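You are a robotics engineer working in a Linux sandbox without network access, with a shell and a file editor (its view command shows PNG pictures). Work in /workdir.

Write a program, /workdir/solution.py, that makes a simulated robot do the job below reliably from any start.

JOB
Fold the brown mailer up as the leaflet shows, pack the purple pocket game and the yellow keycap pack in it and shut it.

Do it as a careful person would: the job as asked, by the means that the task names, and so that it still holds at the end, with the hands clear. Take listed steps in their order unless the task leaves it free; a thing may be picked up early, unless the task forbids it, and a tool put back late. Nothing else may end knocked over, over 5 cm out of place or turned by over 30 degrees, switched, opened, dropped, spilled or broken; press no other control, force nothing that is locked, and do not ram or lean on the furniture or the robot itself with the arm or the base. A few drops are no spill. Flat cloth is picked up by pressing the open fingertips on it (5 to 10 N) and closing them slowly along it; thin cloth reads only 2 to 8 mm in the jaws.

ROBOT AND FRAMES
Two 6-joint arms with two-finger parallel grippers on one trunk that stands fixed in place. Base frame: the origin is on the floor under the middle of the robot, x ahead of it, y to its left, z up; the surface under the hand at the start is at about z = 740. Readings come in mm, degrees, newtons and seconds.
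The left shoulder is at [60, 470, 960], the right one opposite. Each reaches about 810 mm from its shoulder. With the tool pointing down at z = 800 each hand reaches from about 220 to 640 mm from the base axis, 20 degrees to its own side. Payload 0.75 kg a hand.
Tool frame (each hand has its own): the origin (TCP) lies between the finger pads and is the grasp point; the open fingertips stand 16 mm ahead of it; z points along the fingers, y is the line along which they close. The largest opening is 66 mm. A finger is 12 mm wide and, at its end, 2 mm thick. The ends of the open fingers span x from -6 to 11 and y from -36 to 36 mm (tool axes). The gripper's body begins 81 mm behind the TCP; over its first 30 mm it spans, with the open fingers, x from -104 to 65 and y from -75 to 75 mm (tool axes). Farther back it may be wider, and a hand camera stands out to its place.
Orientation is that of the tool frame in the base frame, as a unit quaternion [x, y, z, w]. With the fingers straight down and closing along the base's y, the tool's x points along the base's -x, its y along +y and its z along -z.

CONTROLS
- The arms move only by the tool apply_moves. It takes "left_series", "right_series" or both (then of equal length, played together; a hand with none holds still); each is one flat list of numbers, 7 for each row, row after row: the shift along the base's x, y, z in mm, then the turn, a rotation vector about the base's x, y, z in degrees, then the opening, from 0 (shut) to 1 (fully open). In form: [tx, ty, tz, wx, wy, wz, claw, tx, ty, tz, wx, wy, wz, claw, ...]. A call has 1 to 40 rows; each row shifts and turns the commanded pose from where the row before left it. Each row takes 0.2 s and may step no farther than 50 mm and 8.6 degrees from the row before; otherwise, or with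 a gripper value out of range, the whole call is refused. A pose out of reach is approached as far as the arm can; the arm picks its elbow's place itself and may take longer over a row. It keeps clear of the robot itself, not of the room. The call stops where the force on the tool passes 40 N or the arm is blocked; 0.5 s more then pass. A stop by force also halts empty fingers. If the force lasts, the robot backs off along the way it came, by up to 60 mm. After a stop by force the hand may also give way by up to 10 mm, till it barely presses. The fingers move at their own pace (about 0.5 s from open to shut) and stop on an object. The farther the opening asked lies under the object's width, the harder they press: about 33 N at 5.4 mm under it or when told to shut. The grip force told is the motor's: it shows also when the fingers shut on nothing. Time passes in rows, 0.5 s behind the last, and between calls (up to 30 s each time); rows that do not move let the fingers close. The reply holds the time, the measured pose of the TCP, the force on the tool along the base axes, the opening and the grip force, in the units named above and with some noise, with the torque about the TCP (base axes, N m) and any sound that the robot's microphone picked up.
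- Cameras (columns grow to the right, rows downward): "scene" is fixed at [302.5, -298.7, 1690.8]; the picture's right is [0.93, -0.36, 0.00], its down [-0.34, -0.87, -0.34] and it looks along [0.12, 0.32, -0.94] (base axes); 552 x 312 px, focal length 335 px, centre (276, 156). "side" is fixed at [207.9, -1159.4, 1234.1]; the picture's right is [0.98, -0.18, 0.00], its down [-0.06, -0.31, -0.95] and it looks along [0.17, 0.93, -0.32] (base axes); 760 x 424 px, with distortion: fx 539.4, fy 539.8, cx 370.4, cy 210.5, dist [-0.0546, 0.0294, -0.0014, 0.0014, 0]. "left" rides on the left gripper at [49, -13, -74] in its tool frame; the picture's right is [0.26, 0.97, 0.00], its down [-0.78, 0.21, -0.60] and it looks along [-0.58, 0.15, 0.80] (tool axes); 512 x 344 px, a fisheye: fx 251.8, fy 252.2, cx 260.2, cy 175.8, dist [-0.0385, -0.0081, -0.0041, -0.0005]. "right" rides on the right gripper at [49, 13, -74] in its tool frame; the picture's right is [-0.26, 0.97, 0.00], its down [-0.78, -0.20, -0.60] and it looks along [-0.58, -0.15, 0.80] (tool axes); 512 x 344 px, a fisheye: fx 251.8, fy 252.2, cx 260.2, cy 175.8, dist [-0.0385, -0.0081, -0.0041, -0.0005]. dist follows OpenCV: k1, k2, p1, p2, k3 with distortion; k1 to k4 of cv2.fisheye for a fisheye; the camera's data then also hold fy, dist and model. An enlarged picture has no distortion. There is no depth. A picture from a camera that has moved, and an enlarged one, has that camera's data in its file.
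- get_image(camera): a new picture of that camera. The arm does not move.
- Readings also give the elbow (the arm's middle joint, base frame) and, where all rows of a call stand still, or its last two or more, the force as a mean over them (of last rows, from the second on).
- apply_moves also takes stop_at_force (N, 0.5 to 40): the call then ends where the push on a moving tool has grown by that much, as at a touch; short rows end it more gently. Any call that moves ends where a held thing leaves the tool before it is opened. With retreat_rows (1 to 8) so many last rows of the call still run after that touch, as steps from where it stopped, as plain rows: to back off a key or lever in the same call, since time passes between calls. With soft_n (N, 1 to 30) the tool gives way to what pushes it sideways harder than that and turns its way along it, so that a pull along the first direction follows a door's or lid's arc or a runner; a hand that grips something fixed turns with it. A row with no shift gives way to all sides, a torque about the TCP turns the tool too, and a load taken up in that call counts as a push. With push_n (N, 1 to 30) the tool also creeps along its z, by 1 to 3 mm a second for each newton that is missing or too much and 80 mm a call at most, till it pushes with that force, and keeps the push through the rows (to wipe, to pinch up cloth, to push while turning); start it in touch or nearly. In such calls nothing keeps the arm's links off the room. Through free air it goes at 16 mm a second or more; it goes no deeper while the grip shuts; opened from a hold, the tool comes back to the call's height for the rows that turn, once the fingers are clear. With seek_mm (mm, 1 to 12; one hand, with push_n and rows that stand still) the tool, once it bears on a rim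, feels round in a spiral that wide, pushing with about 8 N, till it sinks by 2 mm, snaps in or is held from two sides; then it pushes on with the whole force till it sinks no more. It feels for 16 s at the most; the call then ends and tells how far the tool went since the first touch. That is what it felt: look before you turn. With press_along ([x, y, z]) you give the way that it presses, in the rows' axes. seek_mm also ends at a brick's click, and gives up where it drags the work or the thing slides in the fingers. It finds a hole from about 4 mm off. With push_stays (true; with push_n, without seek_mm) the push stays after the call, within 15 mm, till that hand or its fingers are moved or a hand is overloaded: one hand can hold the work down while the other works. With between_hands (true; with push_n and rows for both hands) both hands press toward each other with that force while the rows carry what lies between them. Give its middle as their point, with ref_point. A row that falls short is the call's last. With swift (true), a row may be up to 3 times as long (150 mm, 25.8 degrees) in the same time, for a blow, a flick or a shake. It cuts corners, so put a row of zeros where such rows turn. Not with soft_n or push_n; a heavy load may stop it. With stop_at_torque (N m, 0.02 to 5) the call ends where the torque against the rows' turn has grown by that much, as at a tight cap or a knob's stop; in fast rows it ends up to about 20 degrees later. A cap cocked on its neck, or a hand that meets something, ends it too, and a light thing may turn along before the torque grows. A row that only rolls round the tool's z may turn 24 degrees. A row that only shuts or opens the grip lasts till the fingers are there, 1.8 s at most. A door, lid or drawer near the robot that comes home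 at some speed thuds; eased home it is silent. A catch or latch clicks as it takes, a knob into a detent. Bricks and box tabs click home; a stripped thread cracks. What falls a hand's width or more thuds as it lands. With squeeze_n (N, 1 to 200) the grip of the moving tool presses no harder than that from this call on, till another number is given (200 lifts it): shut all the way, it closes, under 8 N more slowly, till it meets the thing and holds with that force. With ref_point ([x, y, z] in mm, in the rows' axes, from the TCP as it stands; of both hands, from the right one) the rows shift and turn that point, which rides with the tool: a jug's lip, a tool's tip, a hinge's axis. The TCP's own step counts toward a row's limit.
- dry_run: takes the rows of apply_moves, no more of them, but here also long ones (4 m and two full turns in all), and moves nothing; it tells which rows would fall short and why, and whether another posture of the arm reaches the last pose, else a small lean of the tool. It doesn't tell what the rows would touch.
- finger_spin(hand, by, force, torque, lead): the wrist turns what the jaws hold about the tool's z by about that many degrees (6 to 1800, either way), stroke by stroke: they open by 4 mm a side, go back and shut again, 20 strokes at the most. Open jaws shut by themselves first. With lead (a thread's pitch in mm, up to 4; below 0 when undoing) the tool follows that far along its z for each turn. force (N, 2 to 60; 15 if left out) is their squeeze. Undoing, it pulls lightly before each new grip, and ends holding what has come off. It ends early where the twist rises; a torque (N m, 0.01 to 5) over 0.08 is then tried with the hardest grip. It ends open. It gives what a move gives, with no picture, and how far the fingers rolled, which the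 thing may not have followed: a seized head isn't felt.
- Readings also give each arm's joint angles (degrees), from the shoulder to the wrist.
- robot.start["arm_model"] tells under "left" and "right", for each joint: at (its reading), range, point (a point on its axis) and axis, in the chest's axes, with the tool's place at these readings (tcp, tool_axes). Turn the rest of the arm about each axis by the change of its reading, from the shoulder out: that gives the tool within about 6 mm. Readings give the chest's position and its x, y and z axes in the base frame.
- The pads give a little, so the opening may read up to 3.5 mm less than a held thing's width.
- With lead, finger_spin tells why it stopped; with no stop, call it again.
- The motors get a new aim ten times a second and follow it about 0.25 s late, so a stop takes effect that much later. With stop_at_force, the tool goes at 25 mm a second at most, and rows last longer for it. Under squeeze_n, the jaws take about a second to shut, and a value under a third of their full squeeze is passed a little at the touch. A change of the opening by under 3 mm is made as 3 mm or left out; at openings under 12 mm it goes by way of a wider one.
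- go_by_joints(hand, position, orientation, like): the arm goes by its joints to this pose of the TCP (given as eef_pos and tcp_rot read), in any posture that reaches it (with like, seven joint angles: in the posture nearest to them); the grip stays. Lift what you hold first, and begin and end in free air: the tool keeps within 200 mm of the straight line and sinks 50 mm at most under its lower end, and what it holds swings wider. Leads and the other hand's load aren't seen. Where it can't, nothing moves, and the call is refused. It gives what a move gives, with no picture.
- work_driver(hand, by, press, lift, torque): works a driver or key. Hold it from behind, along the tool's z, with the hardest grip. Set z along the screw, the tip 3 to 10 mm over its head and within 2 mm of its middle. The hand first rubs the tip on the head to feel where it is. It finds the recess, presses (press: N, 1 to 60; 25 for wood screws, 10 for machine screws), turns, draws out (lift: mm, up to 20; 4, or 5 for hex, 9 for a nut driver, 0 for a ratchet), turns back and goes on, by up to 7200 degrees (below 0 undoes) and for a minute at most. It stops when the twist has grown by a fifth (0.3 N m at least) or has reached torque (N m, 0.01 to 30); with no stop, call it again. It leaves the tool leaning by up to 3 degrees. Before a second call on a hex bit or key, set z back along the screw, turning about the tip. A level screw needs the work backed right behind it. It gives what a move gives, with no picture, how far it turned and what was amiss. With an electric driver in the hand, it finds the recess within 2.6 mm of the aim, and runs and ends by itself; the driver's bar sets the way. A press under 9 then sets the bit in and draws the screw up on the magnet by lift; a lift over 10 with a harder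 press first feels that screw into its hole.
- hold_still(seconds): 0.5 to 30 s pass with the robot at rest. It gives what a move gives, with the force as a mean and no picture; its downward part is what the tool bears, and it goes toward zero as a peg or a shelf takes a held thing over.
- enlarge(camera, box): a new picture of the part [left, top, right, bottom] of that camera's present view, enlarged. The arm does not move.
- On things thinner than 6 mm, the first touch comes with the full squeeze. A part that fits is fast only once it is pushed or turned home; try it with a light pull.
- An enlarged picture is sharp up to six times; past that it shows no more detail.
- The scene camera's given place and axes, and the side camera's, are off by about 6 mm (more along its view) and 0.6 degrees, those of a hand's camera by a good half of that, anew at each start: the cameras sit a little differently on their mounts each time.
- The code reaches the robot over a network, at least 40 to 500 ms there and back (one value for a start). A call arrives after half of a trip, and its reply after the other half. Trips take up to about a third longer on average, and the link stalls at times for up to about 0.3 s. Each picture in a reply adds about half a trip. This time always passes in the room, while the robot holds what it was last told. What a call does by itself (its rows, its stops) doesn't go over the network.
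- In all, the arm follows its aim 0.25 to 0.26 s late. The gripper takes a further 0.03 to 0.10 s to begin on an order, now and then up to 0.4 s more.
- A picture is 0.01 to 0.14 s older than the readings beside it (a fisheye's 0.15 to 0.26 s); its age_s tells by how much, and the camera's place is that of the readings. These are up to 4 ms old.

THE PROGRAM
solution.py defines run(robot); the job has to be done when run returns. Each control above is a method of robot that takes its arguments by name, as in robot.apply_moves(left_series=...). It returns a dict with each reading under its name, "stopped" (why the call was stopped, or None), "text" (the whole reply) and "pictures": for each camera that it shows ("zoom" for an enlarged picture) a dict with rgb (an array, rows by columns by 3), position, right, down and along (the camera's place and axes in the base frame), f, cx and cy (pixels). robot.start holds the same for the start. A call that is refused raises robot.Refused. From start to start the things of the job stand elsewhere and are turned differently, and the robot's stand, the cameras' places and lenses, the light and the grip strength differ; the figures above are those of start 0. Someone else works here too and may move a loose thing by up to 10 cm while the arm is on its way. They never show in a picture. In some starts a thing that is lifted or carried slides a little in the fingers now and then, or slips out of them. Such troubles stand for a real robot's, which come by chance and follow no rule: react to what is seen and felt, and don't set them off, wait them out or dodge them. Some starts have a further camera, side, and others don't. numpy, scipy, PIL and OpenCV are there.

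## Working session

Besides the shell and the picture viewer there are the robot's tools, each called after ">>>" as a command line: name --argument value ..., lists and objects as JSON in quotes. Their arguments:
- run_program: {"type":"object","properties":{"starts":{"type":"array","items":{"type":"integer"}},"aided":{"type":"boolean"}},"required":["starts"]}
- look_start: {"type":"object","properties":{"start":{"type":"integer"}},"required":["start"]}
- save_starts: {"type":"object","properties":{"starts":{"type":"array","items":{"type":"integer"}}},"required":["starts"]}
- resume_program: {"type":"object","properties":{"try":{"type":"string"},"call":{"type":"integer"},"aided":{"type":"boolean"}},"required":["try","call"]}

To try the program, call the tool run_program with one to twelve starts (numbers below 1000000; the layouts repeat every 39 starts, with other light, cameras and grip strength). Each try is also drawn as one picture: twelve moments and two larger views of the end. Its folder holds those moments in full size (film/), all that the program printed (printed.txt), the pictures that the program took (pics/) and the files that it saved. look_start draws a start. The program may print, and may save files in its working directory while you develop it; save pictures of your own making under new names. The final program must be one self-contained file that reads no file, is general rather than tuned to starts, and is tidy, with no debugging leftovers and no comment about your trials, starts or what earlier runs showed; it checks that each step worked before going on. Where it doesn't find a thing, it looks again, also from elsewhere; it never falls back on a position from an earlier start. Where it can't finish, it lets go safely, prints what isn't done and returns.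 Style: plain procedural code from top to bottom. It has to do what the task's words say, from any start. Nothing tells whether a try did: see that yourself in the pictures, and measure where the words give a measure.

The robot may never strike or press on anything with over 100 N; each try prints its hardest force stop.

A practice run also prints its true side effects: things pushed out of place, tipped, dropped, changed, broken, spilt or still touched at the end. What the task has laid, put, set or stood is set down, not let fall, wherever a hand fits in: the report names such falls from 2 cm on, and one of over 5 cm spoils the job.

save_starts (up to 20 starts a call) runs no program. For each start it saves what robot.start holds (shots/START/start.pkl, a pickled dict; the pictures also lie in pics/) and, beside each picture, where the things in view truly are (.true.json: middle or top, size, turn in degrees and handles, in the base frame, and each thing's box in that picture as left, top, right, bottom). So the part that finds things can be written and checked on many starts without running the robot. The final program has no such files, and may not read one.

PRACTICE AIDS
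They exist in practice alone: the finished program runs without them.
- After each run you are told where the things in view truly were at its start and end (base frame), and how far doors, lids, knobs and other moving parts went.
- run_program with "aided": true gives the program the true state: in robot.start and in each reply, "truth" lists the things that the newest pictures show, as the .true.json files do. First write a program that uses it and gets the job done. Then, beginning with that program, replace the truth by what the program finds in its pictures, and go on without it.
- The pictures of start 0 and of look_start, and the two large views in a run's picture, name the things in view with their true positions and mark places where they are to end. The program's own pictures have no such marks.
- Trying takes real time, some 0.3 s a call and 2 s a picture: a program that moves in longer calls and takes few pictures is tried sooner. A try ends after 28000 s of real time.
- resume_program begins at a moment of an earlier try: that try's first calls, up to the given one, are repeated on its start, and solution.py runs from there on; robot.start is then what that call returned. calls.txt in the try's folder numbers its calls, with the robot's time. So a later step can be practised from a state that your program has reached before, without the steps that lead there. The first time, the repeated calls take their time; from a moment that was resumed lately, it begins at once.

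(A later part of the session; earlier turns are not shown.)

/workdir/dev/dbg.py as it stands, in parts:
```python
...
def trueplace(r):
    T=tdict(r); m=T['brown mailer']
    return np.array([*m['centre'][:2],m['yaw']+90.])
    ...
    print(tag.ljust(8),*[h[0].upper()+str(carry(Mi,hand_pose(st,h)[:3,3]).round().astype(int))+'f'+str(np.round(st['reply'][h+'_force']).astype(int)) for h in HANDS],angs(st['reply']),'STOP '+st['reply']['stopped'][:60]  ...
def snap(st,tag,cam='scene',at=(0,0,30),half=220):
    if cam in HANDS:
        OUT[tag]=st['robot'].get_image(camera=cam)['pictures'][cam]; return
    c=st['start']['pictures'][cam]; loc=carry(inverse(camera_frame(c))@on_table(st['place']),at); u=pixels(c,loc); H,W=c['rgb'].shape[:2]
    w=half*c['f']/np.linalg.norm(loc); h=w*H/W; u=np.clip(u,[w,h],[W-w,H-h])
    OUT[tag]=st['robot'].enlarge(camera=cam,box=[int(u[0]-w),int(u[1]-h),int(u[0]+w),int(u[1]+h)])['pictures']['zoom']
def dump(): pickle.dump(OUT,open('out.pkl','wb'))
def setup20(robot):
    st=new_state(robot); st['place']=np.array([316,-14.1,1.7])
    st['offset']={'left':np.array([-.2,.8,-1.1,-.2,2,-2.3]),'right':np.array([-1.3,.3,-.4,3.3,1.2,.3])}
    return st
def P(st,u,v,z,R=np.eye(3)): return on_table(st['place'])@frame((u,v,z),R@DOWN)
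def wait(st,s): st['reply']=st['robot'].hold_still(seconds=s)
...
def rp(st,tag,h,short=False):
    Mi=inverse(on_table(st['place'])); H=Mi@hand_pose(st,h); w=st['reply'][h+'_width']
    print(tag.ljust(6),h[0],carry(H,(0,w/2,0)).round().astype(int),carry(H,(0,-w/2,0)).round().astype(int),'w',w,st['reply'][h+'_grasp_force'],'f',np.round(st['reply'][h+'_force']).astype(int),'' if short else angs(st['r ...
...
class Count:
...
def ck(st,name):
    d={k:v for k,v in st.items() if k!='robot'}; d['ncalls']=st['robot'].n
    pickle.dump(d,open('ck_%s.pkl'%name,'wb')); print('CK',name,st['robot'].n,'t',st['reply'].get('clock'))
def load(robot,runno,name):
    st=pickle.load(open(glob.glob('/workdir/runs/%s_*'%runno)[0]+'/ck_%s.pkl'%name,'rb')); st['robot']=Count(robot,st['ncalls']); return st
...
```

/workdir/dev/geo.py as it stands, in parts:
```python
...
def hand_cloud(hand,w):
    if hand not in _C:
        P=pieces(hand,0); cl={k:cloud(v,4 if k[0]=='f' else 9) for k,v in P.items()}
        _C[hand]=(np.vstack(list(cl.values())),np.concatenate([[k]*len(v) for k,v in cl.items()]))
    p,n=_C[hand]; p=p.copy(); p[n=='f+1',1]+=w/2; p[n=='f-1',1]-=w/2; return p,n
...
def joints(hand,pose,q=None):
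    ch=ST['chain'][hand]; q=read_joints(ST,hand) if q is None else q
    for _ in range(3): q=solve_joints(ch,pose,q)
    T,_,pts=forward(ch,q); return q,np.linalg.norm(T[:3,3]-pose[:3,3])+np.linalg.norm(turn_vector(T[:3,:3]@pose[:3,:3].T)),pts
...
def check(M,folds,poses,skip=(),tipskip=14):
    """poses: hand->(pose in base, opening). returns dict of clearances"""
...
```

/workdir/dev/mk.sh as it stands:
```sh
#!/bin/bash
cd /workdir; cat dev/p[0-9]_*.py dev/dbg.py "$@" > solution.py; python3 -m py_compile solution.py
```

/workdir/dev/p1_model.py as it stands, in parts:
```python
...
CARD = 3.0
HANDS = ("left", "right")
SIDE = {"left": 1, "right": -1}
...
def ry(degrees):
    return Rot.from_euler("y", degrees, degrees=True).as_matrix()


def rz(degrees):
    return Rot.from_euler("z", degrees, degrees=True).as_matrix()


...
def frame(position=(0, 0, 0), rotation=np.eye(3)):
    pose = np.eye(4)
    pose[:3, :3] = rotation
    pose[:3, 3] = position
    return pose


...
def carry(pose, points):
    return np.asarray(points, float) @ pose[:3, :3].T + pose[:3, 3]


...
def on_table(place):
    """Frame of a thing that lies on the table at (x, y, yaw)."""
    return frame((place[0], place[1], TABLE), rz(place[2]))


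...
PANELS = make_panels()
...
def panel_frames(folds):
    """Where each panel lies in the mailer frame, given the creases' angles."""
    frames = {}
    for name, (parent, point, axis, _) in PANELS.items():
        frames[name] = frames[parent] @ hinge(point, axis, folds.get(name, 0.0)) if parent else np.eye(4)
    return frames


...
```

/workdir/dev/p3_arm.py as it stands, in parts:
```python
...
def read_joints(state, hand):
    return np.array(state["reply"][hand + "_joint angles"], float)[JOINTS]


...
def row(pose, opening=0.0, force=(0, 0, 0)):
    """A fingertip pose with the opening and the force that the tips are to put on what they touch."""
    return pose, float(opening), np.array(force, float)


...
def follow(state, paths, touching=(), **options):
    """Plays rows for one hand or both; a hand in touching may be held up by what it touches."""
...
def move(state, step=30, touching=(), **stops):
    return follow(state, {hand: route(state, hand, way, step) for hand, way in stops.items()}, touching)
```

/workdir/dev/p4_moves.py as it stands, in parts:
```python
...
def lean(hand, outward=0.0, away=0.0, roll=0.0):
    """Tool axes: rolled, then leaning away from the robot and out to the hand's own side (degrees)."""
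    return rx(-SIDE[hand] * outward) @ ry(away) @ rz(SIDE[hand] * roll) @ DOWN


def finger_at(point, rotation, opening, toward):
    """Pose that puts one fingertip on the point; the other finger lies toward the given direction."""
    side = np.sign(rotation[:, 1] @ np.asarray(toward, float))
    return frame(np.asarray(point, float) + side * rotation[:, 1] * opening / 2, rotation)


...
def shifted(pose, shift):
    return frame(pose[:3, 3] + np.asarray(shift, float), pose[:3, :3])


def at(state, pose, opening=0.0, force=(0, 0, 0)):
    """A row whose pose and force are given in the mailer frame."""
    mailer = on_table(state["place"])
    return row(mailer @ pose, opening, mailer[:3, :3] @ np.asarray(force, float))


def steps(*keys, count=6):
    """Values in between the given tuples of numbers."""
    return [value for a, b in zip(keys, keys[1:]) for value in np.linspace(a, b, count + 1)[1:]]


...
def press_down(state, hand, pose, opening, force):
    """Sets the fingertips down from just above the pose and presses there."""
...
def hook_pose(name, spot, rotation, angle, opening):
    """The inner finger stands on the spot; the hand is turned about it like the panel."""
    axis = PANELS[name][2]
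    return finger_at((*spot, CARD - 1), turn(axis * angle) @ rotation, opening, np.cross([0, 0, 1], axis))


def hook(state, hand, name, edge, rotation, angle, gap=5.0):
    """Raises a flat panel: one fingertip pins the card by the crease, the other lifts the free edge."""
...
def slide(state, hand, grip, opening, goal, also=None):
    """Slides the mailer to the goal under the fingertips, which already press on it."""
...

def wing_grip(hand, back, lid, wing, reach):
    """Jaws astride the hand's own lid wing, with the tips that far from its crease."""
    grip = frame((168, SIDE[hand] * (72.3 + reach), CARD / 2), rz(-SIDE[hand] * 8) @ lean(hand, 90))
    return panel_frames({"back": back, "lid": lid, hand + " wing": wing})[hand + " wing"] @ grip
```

```bash
cd /workdir
cat > dev/t.py <<'EOF'
exec(open('/workdir/dev/geo.py').read())
h='left'; o='right'; s=1
def wingpose(folds,g,up,flip,d=22): return panel_frames(folds)[h+' wing']@frame((up,s*(72.3+d),1.5),rz(-s*g)@lean(h,90)@rz(flip))
for xB in (230,320):
  for g,up in ((15,178),(25,178)):
    print('xB',xB,'g',g); q=np.array([30,45,90,70,50,160.])
    for th,lam,ph,x,y in ((0,0,43,xB,65),(20,0,35,xB,65),(45,0,20,xB,65),(70,0,5,xB,65),(90,0,0,xB,65),(90,0,0,385,0),(120,-3,0,385,0),(152,-5,-4,385,0)):
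        M=on_table((x,y,0)); F={'back':th,'lid':lam,h+' wing':ph}; T=M@wingpose(F,g,up,180)
        q,err,_=joints(h,T,q); c=check(M,F,{h:(T,3)},skip=(h+' wing',))
        print(th,lam,q.round().astype(int),round(err,1),'tab',c['l table'],'beam',c['l beam'],c['l near'][:2],'maxx',carry(T,hand_cloud(h,3)[0])[:,0].max().round()-x)
EOF
python3 dev/t.py
```

```text
xB 230 g 15
0 0 [ 22  44  98  63  58 150] 0.0 tab 18 beam 134 [] maxx 268.0
20 0 [ 23  33 114  81  50 119] 0.0 tab 54 beam 97 [(33, 'lid', 'f+1'), (42, 'flap', 'f+1')] maxx 241.0
45 0 [ 22  28 128 102  58  74] 0.0 tab 48 beam 68 [(34, 'lid', 'f+1'), (43, 'flap', 'f+1')] maxx 195.0
70 0 [ 21  26 135 105  68  40] 0.0 tab 27 beam 80 [(34, 'lid', 'f+1'), (43, 'flap', 'f+1')] maxx 170.0
90 0 [ 25  23 143 111  70  14] 0.0 tab 31 beam 51 [(34, 'lid', 'f+1'), (44, 'flap', 'f+1')] maxx 126.0
90 0 [ 24  38 105 100  64  38] 0.0 tab 31 beam 190 [(34, 'lid', 'f+1'), (44, 'flap', 'f+1')] maxx 127.0
120 -3 [ 30  34 123 119  64  -7] 0.0 tab 17 beam 116 [(34, 'lid', 'f+1'), (44, 'flap', 'f+1')] maxx 56.0
152 -5 [ 36  41 130 135  73 -53] 0.0 tab 5 beam 70 [(34, 'lid', 'f-1'), (44, 'flap', 'f-1')] maxx 43.0
xB 230 g 25
0 0 [ 22  50  87  55  69 157] 0.0 tab 16 beam 162 [] maxx 298.0
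20 0 [ 22  36 105  66  57 132] 0.0 tab 58 beam 123 [(31, 'lid', 'f+1'), (39, 'flap', 'f+1')] maxx 257.0
45 0 [ 22  27 121  85  55  89] 0.0 tab 70 beam 86 [(31, 'lid', 'f+1'), (40, 'flap', 'f+1')] maxx 208.0
70 0 [ 23  21 131  94  60  52] 0.0 tab 52 beam 88 [(31, 'lid', 'f+1'), (40, 'flap', 'f+1')] maxx 177.0
90 0 [ 27  15 142 105  57  24] 0.0 tab 58 beam 65 [(32, 'lid', 'f+1'), (40, 'flap', 'f+1')] maxx 126.0
90 0 [ 26  33 104  90  55  48] 0.0 tab 58 beam 194 [(32, 'lid', 'f+1'), (40, 'flap', 'f+1')] maxx 127.0
120 -3 [ 33  27 125 122  50  -4] 0.0 tab 40 beam 113 [(32, 'lid', 'f+1'), (40, 'flap', 'f+1')] maxx 48.0
152 -5 [ 42  37 135 150  66 -56] 0.0 tab 20 beam 47 [(31, 'lid', 'f-1'), (40, 'flap', 'f-1')] maxx 22.0
xB 320 g 15
0 0 [ 18  56  72  54  68 163] 0.0 tab 18 beam 224 [] maxx 268.0
20 0 [ 18  43  92  69  55 133] 0.0 tab 54 beam 185 [(33, 'lid', 'f+1'), (42, 'flap', 'f+1')] maxx 241.0
45 0 [ 17  36 108  90  59  87] 0.0 tab 48 beam 158 [(34, 'lid', 'f+1'), (43, 'flap', 'f+1')] maxx 195.0
70 0 [ 16  34 115  95  69  53] 0.0 tab 27 beam 170 [(34, 'lid', 'f+1'), (43, 'flap', 'f+1')] maxx 170.0
90 0 [ 18  29 125 100  69  26] 0.0 tab 31 beam 127 [(34, 'lid', 'f+1'), (44, 'flap', 'f+1')] maxx 126.0
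90 0 [ 24  38 105 100  64  38] 0.0 tab 31 beam 190 [(34, 'lid', 'f+1'), (44, 'flap', 'f+1')] maxx 127.0
120 -3 [ 30  34 123 119  64  -7] 0.0 tab 17 beam 116 [(34, 'lid', 'f+1'), (44, 'flap', 'f+1')] maxx 56.0
152 -5 [ 36  41 130 135  73 -53] 0.0 tab 5 beam 70 [(34, 'lid', 'f-1'), (44, 'flap', 'f-1')] maxx 43.0
xB 320 g 25
0 0 [ 18  64  56  50  82 170] 0.0 tab 16 beam 251 [] maxx 298.0
20 0 [ 18  48  80  58  66 143] 0.0 tab 58 beam 210 [(31, 'lid', 'f+1'), (39, 'flap', 'f+1')] maxx 257.0
45 0 [ 17  37 100  75  60 102] 0.0 tab 70 beam 176 [(31, 'lid', 'f+1'), (40, 'flap', 'f+1')] maxx 208.0
70 0 [ 17  30 112  84  63  64] 0.0 tab 52 beam 178 [(31, 'lid', 'f+1'), (40, 'flap', 'f+1')] maxx 177.0
90 0 [ 20  23 125  93  58  36] 0.0 tab 58 beam 134 [(32, 'lid', 'f+1'), (40, 'flap', 'f+1')] maxx 126.0
90 0 [ 26  33 104  90  55  48] 0.0 tab 58 beam 194 [(32, 'lid', 'f+1'), (40, 'flap', 'f+1')] maxx 127.0
120 -3 [ 33  27 125 122  50  -4] 0.0 tab 40 beam 113 [(32, 'lid', 'f+1'), (40, 'flap', 'f+1')] maxx 48.0
152 -5 [ 42  37 135 150  66 -56] 0.0 tab 20 beam 47 [(31, 'lid', 'f-1'), (40, 'flap', 'f-1')] maxx 22.0
```

```bash
cd /workdir/dev; python3 - <<'EOF'
s=open('p4_moves.py').read()
i=s.index('def wing_grip')
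s=s[:i]+'''def wing_grip(hand, back, wing, reach):
    """Jaws astride the hand's own lid wing, with the tips that far from its crease."""
    grip = frame((178, SIDE[hand] * (72.3 + reach), CARD / 2), rz(-SIDE[hand] * 24) @ lean(hand, 90) @ rz(180))
    return panel_frames({"back": back, hand + " wing": wing})[hand + " wing"] @ grip


WEDGE = np.array([(x * (6 + 0.31 * back) + 1, y * (1.5 + 0.43 * back), -back)
                  for back in range(0, 44, 2) for x in (-1, 0, 1) for y in (-1, 0, 1)])


def against(folds, name, spot, rotation, clear=0.0):
    """Pose of the shut fingers that just touch a panel's outer face, with their tips over the spot."""
    panel = panel_frames(folds)[name]
    local = WEDGE @ (panel[:3, :3].T @ rotation).T + [*spot, 0]
    outline = PANELS[name][3].astype(np.float32)
    depth = max(point[2] for point in local if cv2.pointPolygonTest(outline, tuple(point[:2]), True) > -1)
    return frame(carry(panel, (*spot, -depth - clear)), rotation)
'''
open('p4_moves.py','w').write(s)
s=open('dbg.py').read()
s=s.replace("""def snap(st,tag,cam='scene',at=(0,0,30),half=220):
""","""def snap(st,tag,cam='scene',at=(0,0,30),half=220):
    if cam not in st['start']['pictures']: cam='scene'
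""")
open('dbg.py','w').write(s)
EOF
python3 - <<'EOF'
import pickle
d=pickle.load(open('/workdir/runs/025_start20/ck_c.pkl','rb'))
t=d['reply']['truth']; print(type(t)); print([x['name'][13:] for x in (t if isinstance(t,list) else t['things'])])
EOF
cat > e9.py <<'EOF'
def run(robot):
    robot=Count(robot); st=setup20(robot); p=lambda *a: P(st,*a)
    try:
        move(st,left=[row(p(0,420,260))],right=[row(p(0,-420,260))]); robot.get_image(camera='scene')
        h='right'; o='left'; s=-1
        H=frame((5,-s*134,2),lean(o,33,0,90))
        move(st,**{o:[at(st,shifted(H,(0,-s*60,120)),60),at(st,shifted(H,(0,0,30)),60)]}); press_down(st,o,H,60,15); rp(st,'hold',o)
        slide(st,o,H,60,(300,-65,0)); follow(st,{o:[at(st,H,60,(0,0,-20))]},HANDS); rp(st,'slid',o); st['place']=trueplace(st['reply'])
        move(st,**{h:[at(st,frame((150,s*150,150),lean(h,0,-15)),66)]})
        hook(st,h,h+' wing',(171,s*119.5),lean(h,0,-15),29,gap=6)
        ck(st,'a')
        G=lambda b,w,d,op,F=(0,0,0): at(st,wing_grip(h,b,w,d),op,F)
        move(st,20,**{h:[at(st,frame((150,s*130,120),lean(h,10,0,60)),50),at(st,shifted(wing_grip(h,0,43,70),(0,0,30)),50),G(0,43,62,50)]}); print(read_joints(st,h))
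        follow(st,{h:[G(0,43,d,op) for d,op in steps((62,50),(48,56),(31,46),(22,16),count=4)]},HANDS); rp(st,'fork',h)
        follow(st,{h:[G(0,43,22,0)]*4},HANDS,squeeze_n=20); rp(st,'pinch',h)
        ck(st,'b')
        for a,b in (((0,43),(30,30)),((30,30),(60,10)),((60,10),(90,0))):
            follow(st,{h:[G(*k,22,0) for k in steps(a,b)]},HANDS); rp(st,'up',h)
        ck(st,'c')
        slide(st,o,H,60,(402,0,0),{h:(wing_grip(h,90,0,22),0)}); follow(st,{o:[at(st,H,60,(0,0,-20))]},HANDS)
        rp(st,'drag',h); rp(st,'drag',o); ck(st,'d'); st['place']=trueplace(st['reply'])
        for a,b in (((90,0),(110,0)),((110,0),(130,0)),((130,0),(148,-3))):
            follow(st,{h:[G(*k,22,0) for k in steps(a,b)]},HANDS); rp(st,'over',h)
        wait(st,4)
        follow(st,{h:[G(*k,22,0) for k in steps((148,-3),(88,-6),count=10)]},HANDS); rp(st,'back',h)
        follow(st,{h:[G(88,0,d,40) for d in (22,22,22,35,50,70,90)]},HANDS,squeeze_n=200); rp(st,'free',h); snap(st,'free','side',(50,0,80)); snap(st,'free2','scene',(50,0,80))
        ck(st,'e')
    finally: dump()
EOF
cd /workdir; bash dev/mk.sh dev/e9.py
```

```text
<class 'list'>
['', ' game', 'inside', ' pack', 'left wall top', 'right lid wing', 'left inner wall', 'left outer wall', 'left back ear', 'right back ear', 'left front ear', 'lid', 'left lid wing', 'right outer wall', 'right wall top', 'tuck flap']
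```

>>> run_program --starts '[20]' --aided true

```text
start 20: the program ran to its end; ended at 81 s after 29 calls; force stops 0; side effects: mailer left roll is still touched; picture: runs/026_start20/film.png
truly, at the start (base frame, mm): brown mailer middle [316.0, -14.0, 741.0], turned -88.0 degrees; purple pocket game middle [437.0, 232.0, 748.0], turned 35.0 degrees; brown mailer inside top [320.0, -14.0, 743.0], turned -88.0 degrees; yellow keycap pack middle [402.0, -379.0, 748.0], turned -41.0 degrees; brown mailer left outer wall middle [313.0, 98.0, 741.0], turned to -0.0 degrees (shut 90.0, open 0.0); brown mailer left wall top middle [312.0, 130.0, 741.0], turned to 0.0 degrees (shut 90.0, open 0.0); brown mailer left inner wall middle [311.0, 161.0, 741.0], turned to 0.0 degrees (shut 90.0, open 0.0); brown mailer left back ear middle [392.0, 91.0, 741.0], turned to 0.0 degrees (shut 90.0, open 0.0); brown mailer right inner wall middle [321.0, -189.0, 741.0], turned to 0.0 degrees (shut 90.0, open 0.0); brown mailer left front ear middle [233.0, 86.0, 741.0], turned to -0.0 degrees (shut 90.0, open 0.0); brown mailer right wall top middle [320.0, -158.0, 741.0], turned to 0.0 degrees (shut 90.0, open 0.0); brown mailer right back ear middle [399.0, -115.0, 741.0], turned to 0.0 degrees (shut 90.0, open 0.0); brown mailer back wall middle [397.0, -12.0, 741.0], turned to -0.0 degrees (shut 90.0, open 0.0); brown mailer left lid wing middle [474.0, 83.0, 741.0], turned to 0.0 degrees (shut 90.0, open 0.0); brown mailer right outer wall middle [319.0, -126.0, 741.0], turned to -0.0 degrees (shut 90.0, open 0.0); brown mailer right lid wing middle [480.0, -102.0, 741.0], turned to 0.0 degrees (shut 90.0, open 0.0)
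truly, at the end (base frame, mm): brown mailer middle [382.0, -5.0, 742.0], turned -85.0 degrees; purple pocket game middle [437.0, 232.0, 748.0], turned 35.0 degrees; brown mailer inside top [386.0, -4.0, 743.0], turned -85.0 degrees; yellow keycap pack middle [402.0, -379.0, 748.0], turned -41.0 degrees; brown mailer left wall top middle [370.0, 139.0, 741.0], turned to -0.3 degrees (shut 90.0, open 0.0); brown mailer left back ear middle [432.0, 102.0, 768.0], turned to -1.1 degrees (shut 90.0, open 0.0); brown mailer left inner wall middle [368.0, 170.0, 742.0], turned to 0.7 degrees (shut 90.0, open 0.0); brown mailer left outer wall middle [373.0, 107.0, 742.0], turned to -0.2 degrees (shut 90.0, open 0.0); brown mailer right lid wing middle [461.0, -91.0, 848.0], turned to 4.4 degrees (shut 90.0, open 0.0); brown mailer left lid wing middle [447.0, 93.0, 848.0], turned to 1.1 degrees (shut 90.0, open 0.0); brown mailer right back ear middle [448.0, -103.0, 768.0], turned to -1.1 degrees (shut 90.0, open 0.0); brown mailer left front ear middle [294.0, 92.0, 742.0], turned to 1.0 degrees (shut 90.0, open 0.0); brown mailer right inner wall middle [396.0, -179.0, 742.0], turned to -0.0 degrees (shut 90.0, open 0.0); brown mailer right wall top middle [393.0, -148.0, 742.0], turned to 0.0 degrees (shut 90.0, open 0.0); brown mailer back wall middle [440.0, 0.0, 770.0], turned to 78.5 degrees (shut 90.0, open 0.0); brown mailer right outer wall middle [391.0, -116.0, 742.0], turned to 0.1 degrees (shut 90.0, open 0.0)
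truly, parts that move: brown mailer left outer wall turns from 90 (shut) to 0 (open) degrees: -0 at the start, -0.3 to 2.7 on the way, -0.2 at the end; brown mailer left wall top turns from 90 (shut) to 0 (open) degrees: 0 at the start, -0.4 to 1.3 on the way, -0.3 at the end; brown mailer left inner wall turns from 90 (shut) to 0 (open) degrees: 0 at the start, 0 to 0.7 on the way, 0.7 at the end; brown mailer left back ear turns from 90 (shut) to 0 (open) degrees: 0 at the start, -5.4 to 1.6 on the way, -1.1 at the end; brown mailer right inner wall turns from 90 (shut) to 0 (open) degrees: 0 at the start, 0 to 0 on the way, -0 at the end; brown mailer left front ear turns from 90 (shut) to 0 (open) degrees: -0 at the start, -0 to 2.6 on the way, 1 at the end; brown mailer right wall top turns from 90 (shut) to 0 (open) degrees: 0 at the start, 0 to 0 on the way, 0 at the end; brown mailer right back ear turns from 90 (shut) to 0 (open) degrees: 0 at the start, -5.4 to 0.2 on the way, -1.1 at the end
hold   l [-24 133   2] [ 36 133   3] w 59.9 0.2 f [ 2 -3 14] [16] [317 -15 742] 2.0 t0 lt:1 
slid   l [-31 132   2] [ 29 131   2] w 59.7 0.1 f [-2 -5 18] [16] [300 -68 742] 2.0 t0 lt:1 
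hook right wing (59.5 3.1) (124.0 0.6) (66.3 2.8) (120.1 0.8) (64.2 3.9) (108.3 28.3) 35.0 rest 14.8 [303. -66.   3.]
CK a 13 t 37.0
[ 17.6  55.2  67.   45.7  80.6 164.7]
fork   r [180 -96  12] [180 -85  23] w 15.8 0.6 f [-5 -4  2] [16] [303 -66 744] 3.0 t2 lfe:1 lbe:1 lo:1 lt:1 rw:22 
pinch  r [180 -89  18] [180 -87  19] w 2.1 18.3 f [-7 -2  2] [16] [303 -66 742] 3.0 t0 lfe:1 lbe:1 lt:1 lw:1 rw:41 
CK b 16 t 49.7
up     r [157 -94  69] [156 -93  70] w 2.1 17.8 f [ 1 -1 -1] [16] [299 -66 746] 1.0 t3 B:17 L:11 lfe:2 lbe:1 lo:2 lt:1 lw:1 rw:27 
up     r [117 -96 109] [115 -96 110] w 2.1 18.2 f [ 7  1 -3] [16] [299 -66 744] 1.0 t2 B:49 L:9 lfe:1 lbe:1 lo:1 lt:1 lw:1 rw:9 
up     r [ 57 -95 126] [ 54 -95 126] w 2.3 18.5 f [ 4 -1 -2] [16] [299 -66 743] 1.0 t1 L:7 lfe:1 lbe:1 lo:0 lt:1 lw:1 
CK c 19 t 56.8
drag   r [ 54 -95 125] [ 52 -95 125] w 2.1 17.9 f [2 0 1] [16] [383  -5 743] 5.0 t1 L:8 lfe:1 lbe:1 lo:1 lw:1 rw:5 
drag   l [-17 139   2] [ 42 141   3] w 58.7 0.0 f [ 7  3 18] [16] [383  -5 743] 5.0 t1 L:8 lfe:1 lbe:1 lo:1 lw:1 rw:5 
CK d 21 t 63.8
over   r [ 14 -96 120] [ 12 -96 120] w 2.1 18.3 f [2 0 0] [16] [382  -5 743] 5.0 t1 L:5 lfe:1 lbe:1 lo:0 lw:1 rw:1 
over   r [-24 -97  99] [-25 -97  98] w 2.1 18.2 f [ 1 -3  0] [16] [382  -5 742] 4.0 t0 L:5 lbe:1 lw:1 rw:1 
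over   r [-49 -97  73] [-50 -97  71] w 2.3 18.8 f [-3 -7  4] [16] [382  -5 741] 4.0 t0 L:11 lbe:-3 lw:1 rbe:-3 
back   r [ 60 -96 126] [ 58 -96 126] w 2.1 18.1 f [-4 -2  0] [16] [382  -5 743] 5.0 t1 L:1 lfe:1 lbe:-1 lo:1 li:0 lw:1 rbe:-1 rw:-5 
free   r [  76 -162  123] [  36 -162  125] w 40.1 0.0 f [ 1  0 -2] [16] [382  -5 742] 5.0 t0 B:78 lfe:1 lbe:-1 li:0 lw:1 rbe:-1 rw:4 
CK e 29 t 81.2
```

```bash
cd /workdir/dev
cat > t.py <<'EOF'
exec(open('/workdir/dev/geo.py').read())
h='right'; o='left'; s=-1
M=on_table((385,0,0)); H=M@frame((5,134,2),lean(o,33,0,90))
def show(tag,F,pose,w,skip=(),q=None):
    c=check(M,F,{h:(M@pose,w),o:(H,60)},skip=skip); print(tag,c['r q'],c['r ik'],'tab',c['r table'],'beam',c['r beam'],c['r near'][:2],'hands',c['hands'])
for roll in (-90,90):
  print('roll',roll)
  R=lean(h,10,0,roll)
  for a in (-2,28): show('hook%d'%a,{'back':80,'front':max(a,0)},hook_pose('front',(-48.5,s*45),R,a,62),62,('front',))
  for r,psi,b,w in ((62,2,15,50),(44,50,15,50),(43,100,15,40),(43,143,15,0)):
    pt=(-52.5-r*np.cos(np.radians(psi)),s*30,1.5+r*np.sin(np.radians(psi)))
    show('fork%d'%psi,{'back':80,'front':max(psi,15)},finger_at(pt,ry(-b)@R,w,(1,0,0)),w,('front',))
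for n,u,l in (('front ear',-90,-12),('back ear',90,-20)):
  for a in (0,45,90,120,143):
    F={'back':80,'front':87,h+' '+n:a}
    p=against(F,h+' '+n,(u,s*114),lean(h,48,l)); print(p[:3,3].round(),end=' '); show(n+str(a),F,p,0,(h+' '+n,))
EOF
python3 t.py
```

```text
roll -90
hook-2 [58, 39, 94, 6, 38, -36] 0.0 tab 13 beam 50 [(75, 'lid', 'rail'), (75, 'right wing', 'rail')] hands 99
hook28 [48, 50, 72, 29, 72, -52] 0.0 tab 10 beam 102 [(21, 'lid', 'rail'), (23, 'right wing', 'rail')] hands 65
fork2 [66, 37, 98, -18, 31, -11] 0.0 tab 15 beam 17 [(36, 'right front ear', 'f+1'), (104, 'left front ear', 'f+1')] hands 109
fork50 [62, 35, 93, -14, 37, -19] 0.0 tab 46 beam 58 [(33, 'right front ear', 'f+1'), (84, 'lid', 'rail')] hands 111
fork100 [59, 36, 89, -12, 39, -24] 0.0 tab 55 beam 90 [(33, 'right front ear', 'f+1'), (55, 'lid', 'rail')] hands 97
fork143 [58, 39, 88, -12, 37, -25] 0.0 tab 38 beam 91 [(35, 'right front ear', 'f-1'), (44, 'lid', 'rail')] hands 81
roll 90
hook-2 [58, 39, 94, 6, 38, 144] 0.0 tab 13 beam 50 [(75, 'lid', 'rail'), (75, 'right wing', 'rail')] hands 140
hook28 [48, 50, 72, 29, 71, 128] 0.0 tab 11 beam 102 [(21, 'lid', 'rail'), (23, 'right wing', 'rail')] hands 125
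fork2 [66, 37, 98, -18, 31, 169] 0.0 tab 15 beam 17 [(38, 'right front ear', 'f-1'), (102, 'left front ear', 'f-1')] hands 139
fork50 [62, 35, 94, -14, 37, 161] 0.0 tab 47 beam 58 [(35, 'right front ear', 'f-1'), (84, 'lid', 'rail')] hands 130
fork100 [59, 36, 89, -12, 39, 155] 0.0 tab 55 beam 90 [(35, 'right front ear', 'f-1'), (55, 'lid', 'rail')] hands 119
fork143 [58, 39, 88, -12, 37, 155] 0.0 tab 39 beam 91 [(37, 'right front ear', 'f+1'), (44, 'lid', 'rail')] hands 112
[ -62. -114.   39.] front ear0 [42, 27, 132, 133, 33, -81] 0.0 tab 41 beam 60 [(41, 'front', 'f+1'), (88, 'right wing', 'house')] hands 246
[ -34. -108.   40.] front ear45 [40, 29, 127, 125, 31, -74] 0.0 tab 43 beam 88 [(33, 'front', 'f+1'), (68, 'right wing', 'house')] hands 237
[-21. -84.  41.] front ear90 [41, 31, 121, 122, 29, -69] 0.0 tab 43 beam 101 [(19, 'front', 'f+1'), (41, 'right wing', 'house')] hands 213
[-22. -69.  41.] front ear120 [43, 32, 119, 123, 27, -68] 0.0 tab 43 beam 100 [(12, 'front', 'f+1'), (28, 'right wing', 'house')] hands 198
[-26. -59.  40.] front ear143 [45, 32, 118, 124, 26, -68] 0.0 tab 43 beam 96 [(5, 'front', 'f-1'), (23, 'right wing', 'house')] hands 188
[  78. -114.   35.] back ear0 [32, 37, 111, 118, 28, -70] 0.0 tab 36 beam 187 [(22, 'right wing', 'f+1'), (37, 'back', 'f+1')] hands 244
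[  43. -111.   41.] back ear45 [35, 33, 118, 128, 28, -77] 0.0 tab 42 beam 152 [(29, 'right wing', 'f+1'), (42, 'back', 'f+1')] hands 239
[ 26. -84.  44.] back ear90 [40, 33, 117, 134, 26, -80] 0.0 tab 45 beam 135 [(33, 'right wing', 'f+1'), (35, 'back', 'f+1')] hands 214
[ 28. -66.  44.] back ear120 [42, 34, 114, 134, 24, -78] 0.0 tab 44 beam 138 [(23, 'right wing', 'house'), (27, 'back', 'f-1')] hands 195
[ 35. -56.  43.] back ear143 [43, 36, 111, 132, 22, -75] 0.0 tab 43 beam 145 [(13, 'right wing', 'house'), (20, 'back', 'f-1')] hands 185
```

```bash
cd /workdir; ls dev; ls runs | tail -5; wc -l dev/p*.py dev/dbg.py dev/geo.py
```

```text
D.pkl
arm1.py
arm2.py
cal1.py
cal2.py
cal3.py
cal4.py
cal5.py
cal6.py
dbg.py
e1.py
e10.py
e11.py
e12.py
e2.py
e3.py
e4.py
e5.py
e6.py
e7.py
e8.py
e9.py
fr.pkl
geo.py
lib0.py
m.png
mk.sh
mont.py
old_p3.py
outl.py
p1_model.py
p2_vision.py
p3_arm.py
p4_moves.py
plt.py
rect.png
t.py
tab.py
022_start20
023_start20
024_start20
025_start20
026_start20
  163 dev/p1_model.py
  147 dev/p2_vision.py
  191 dev/p3_arm.py
  105 dev/p4_moves.py
   13 dev/plt.py
   55 dev/dbg.py
   78 dev/geo.py
  752 total
```

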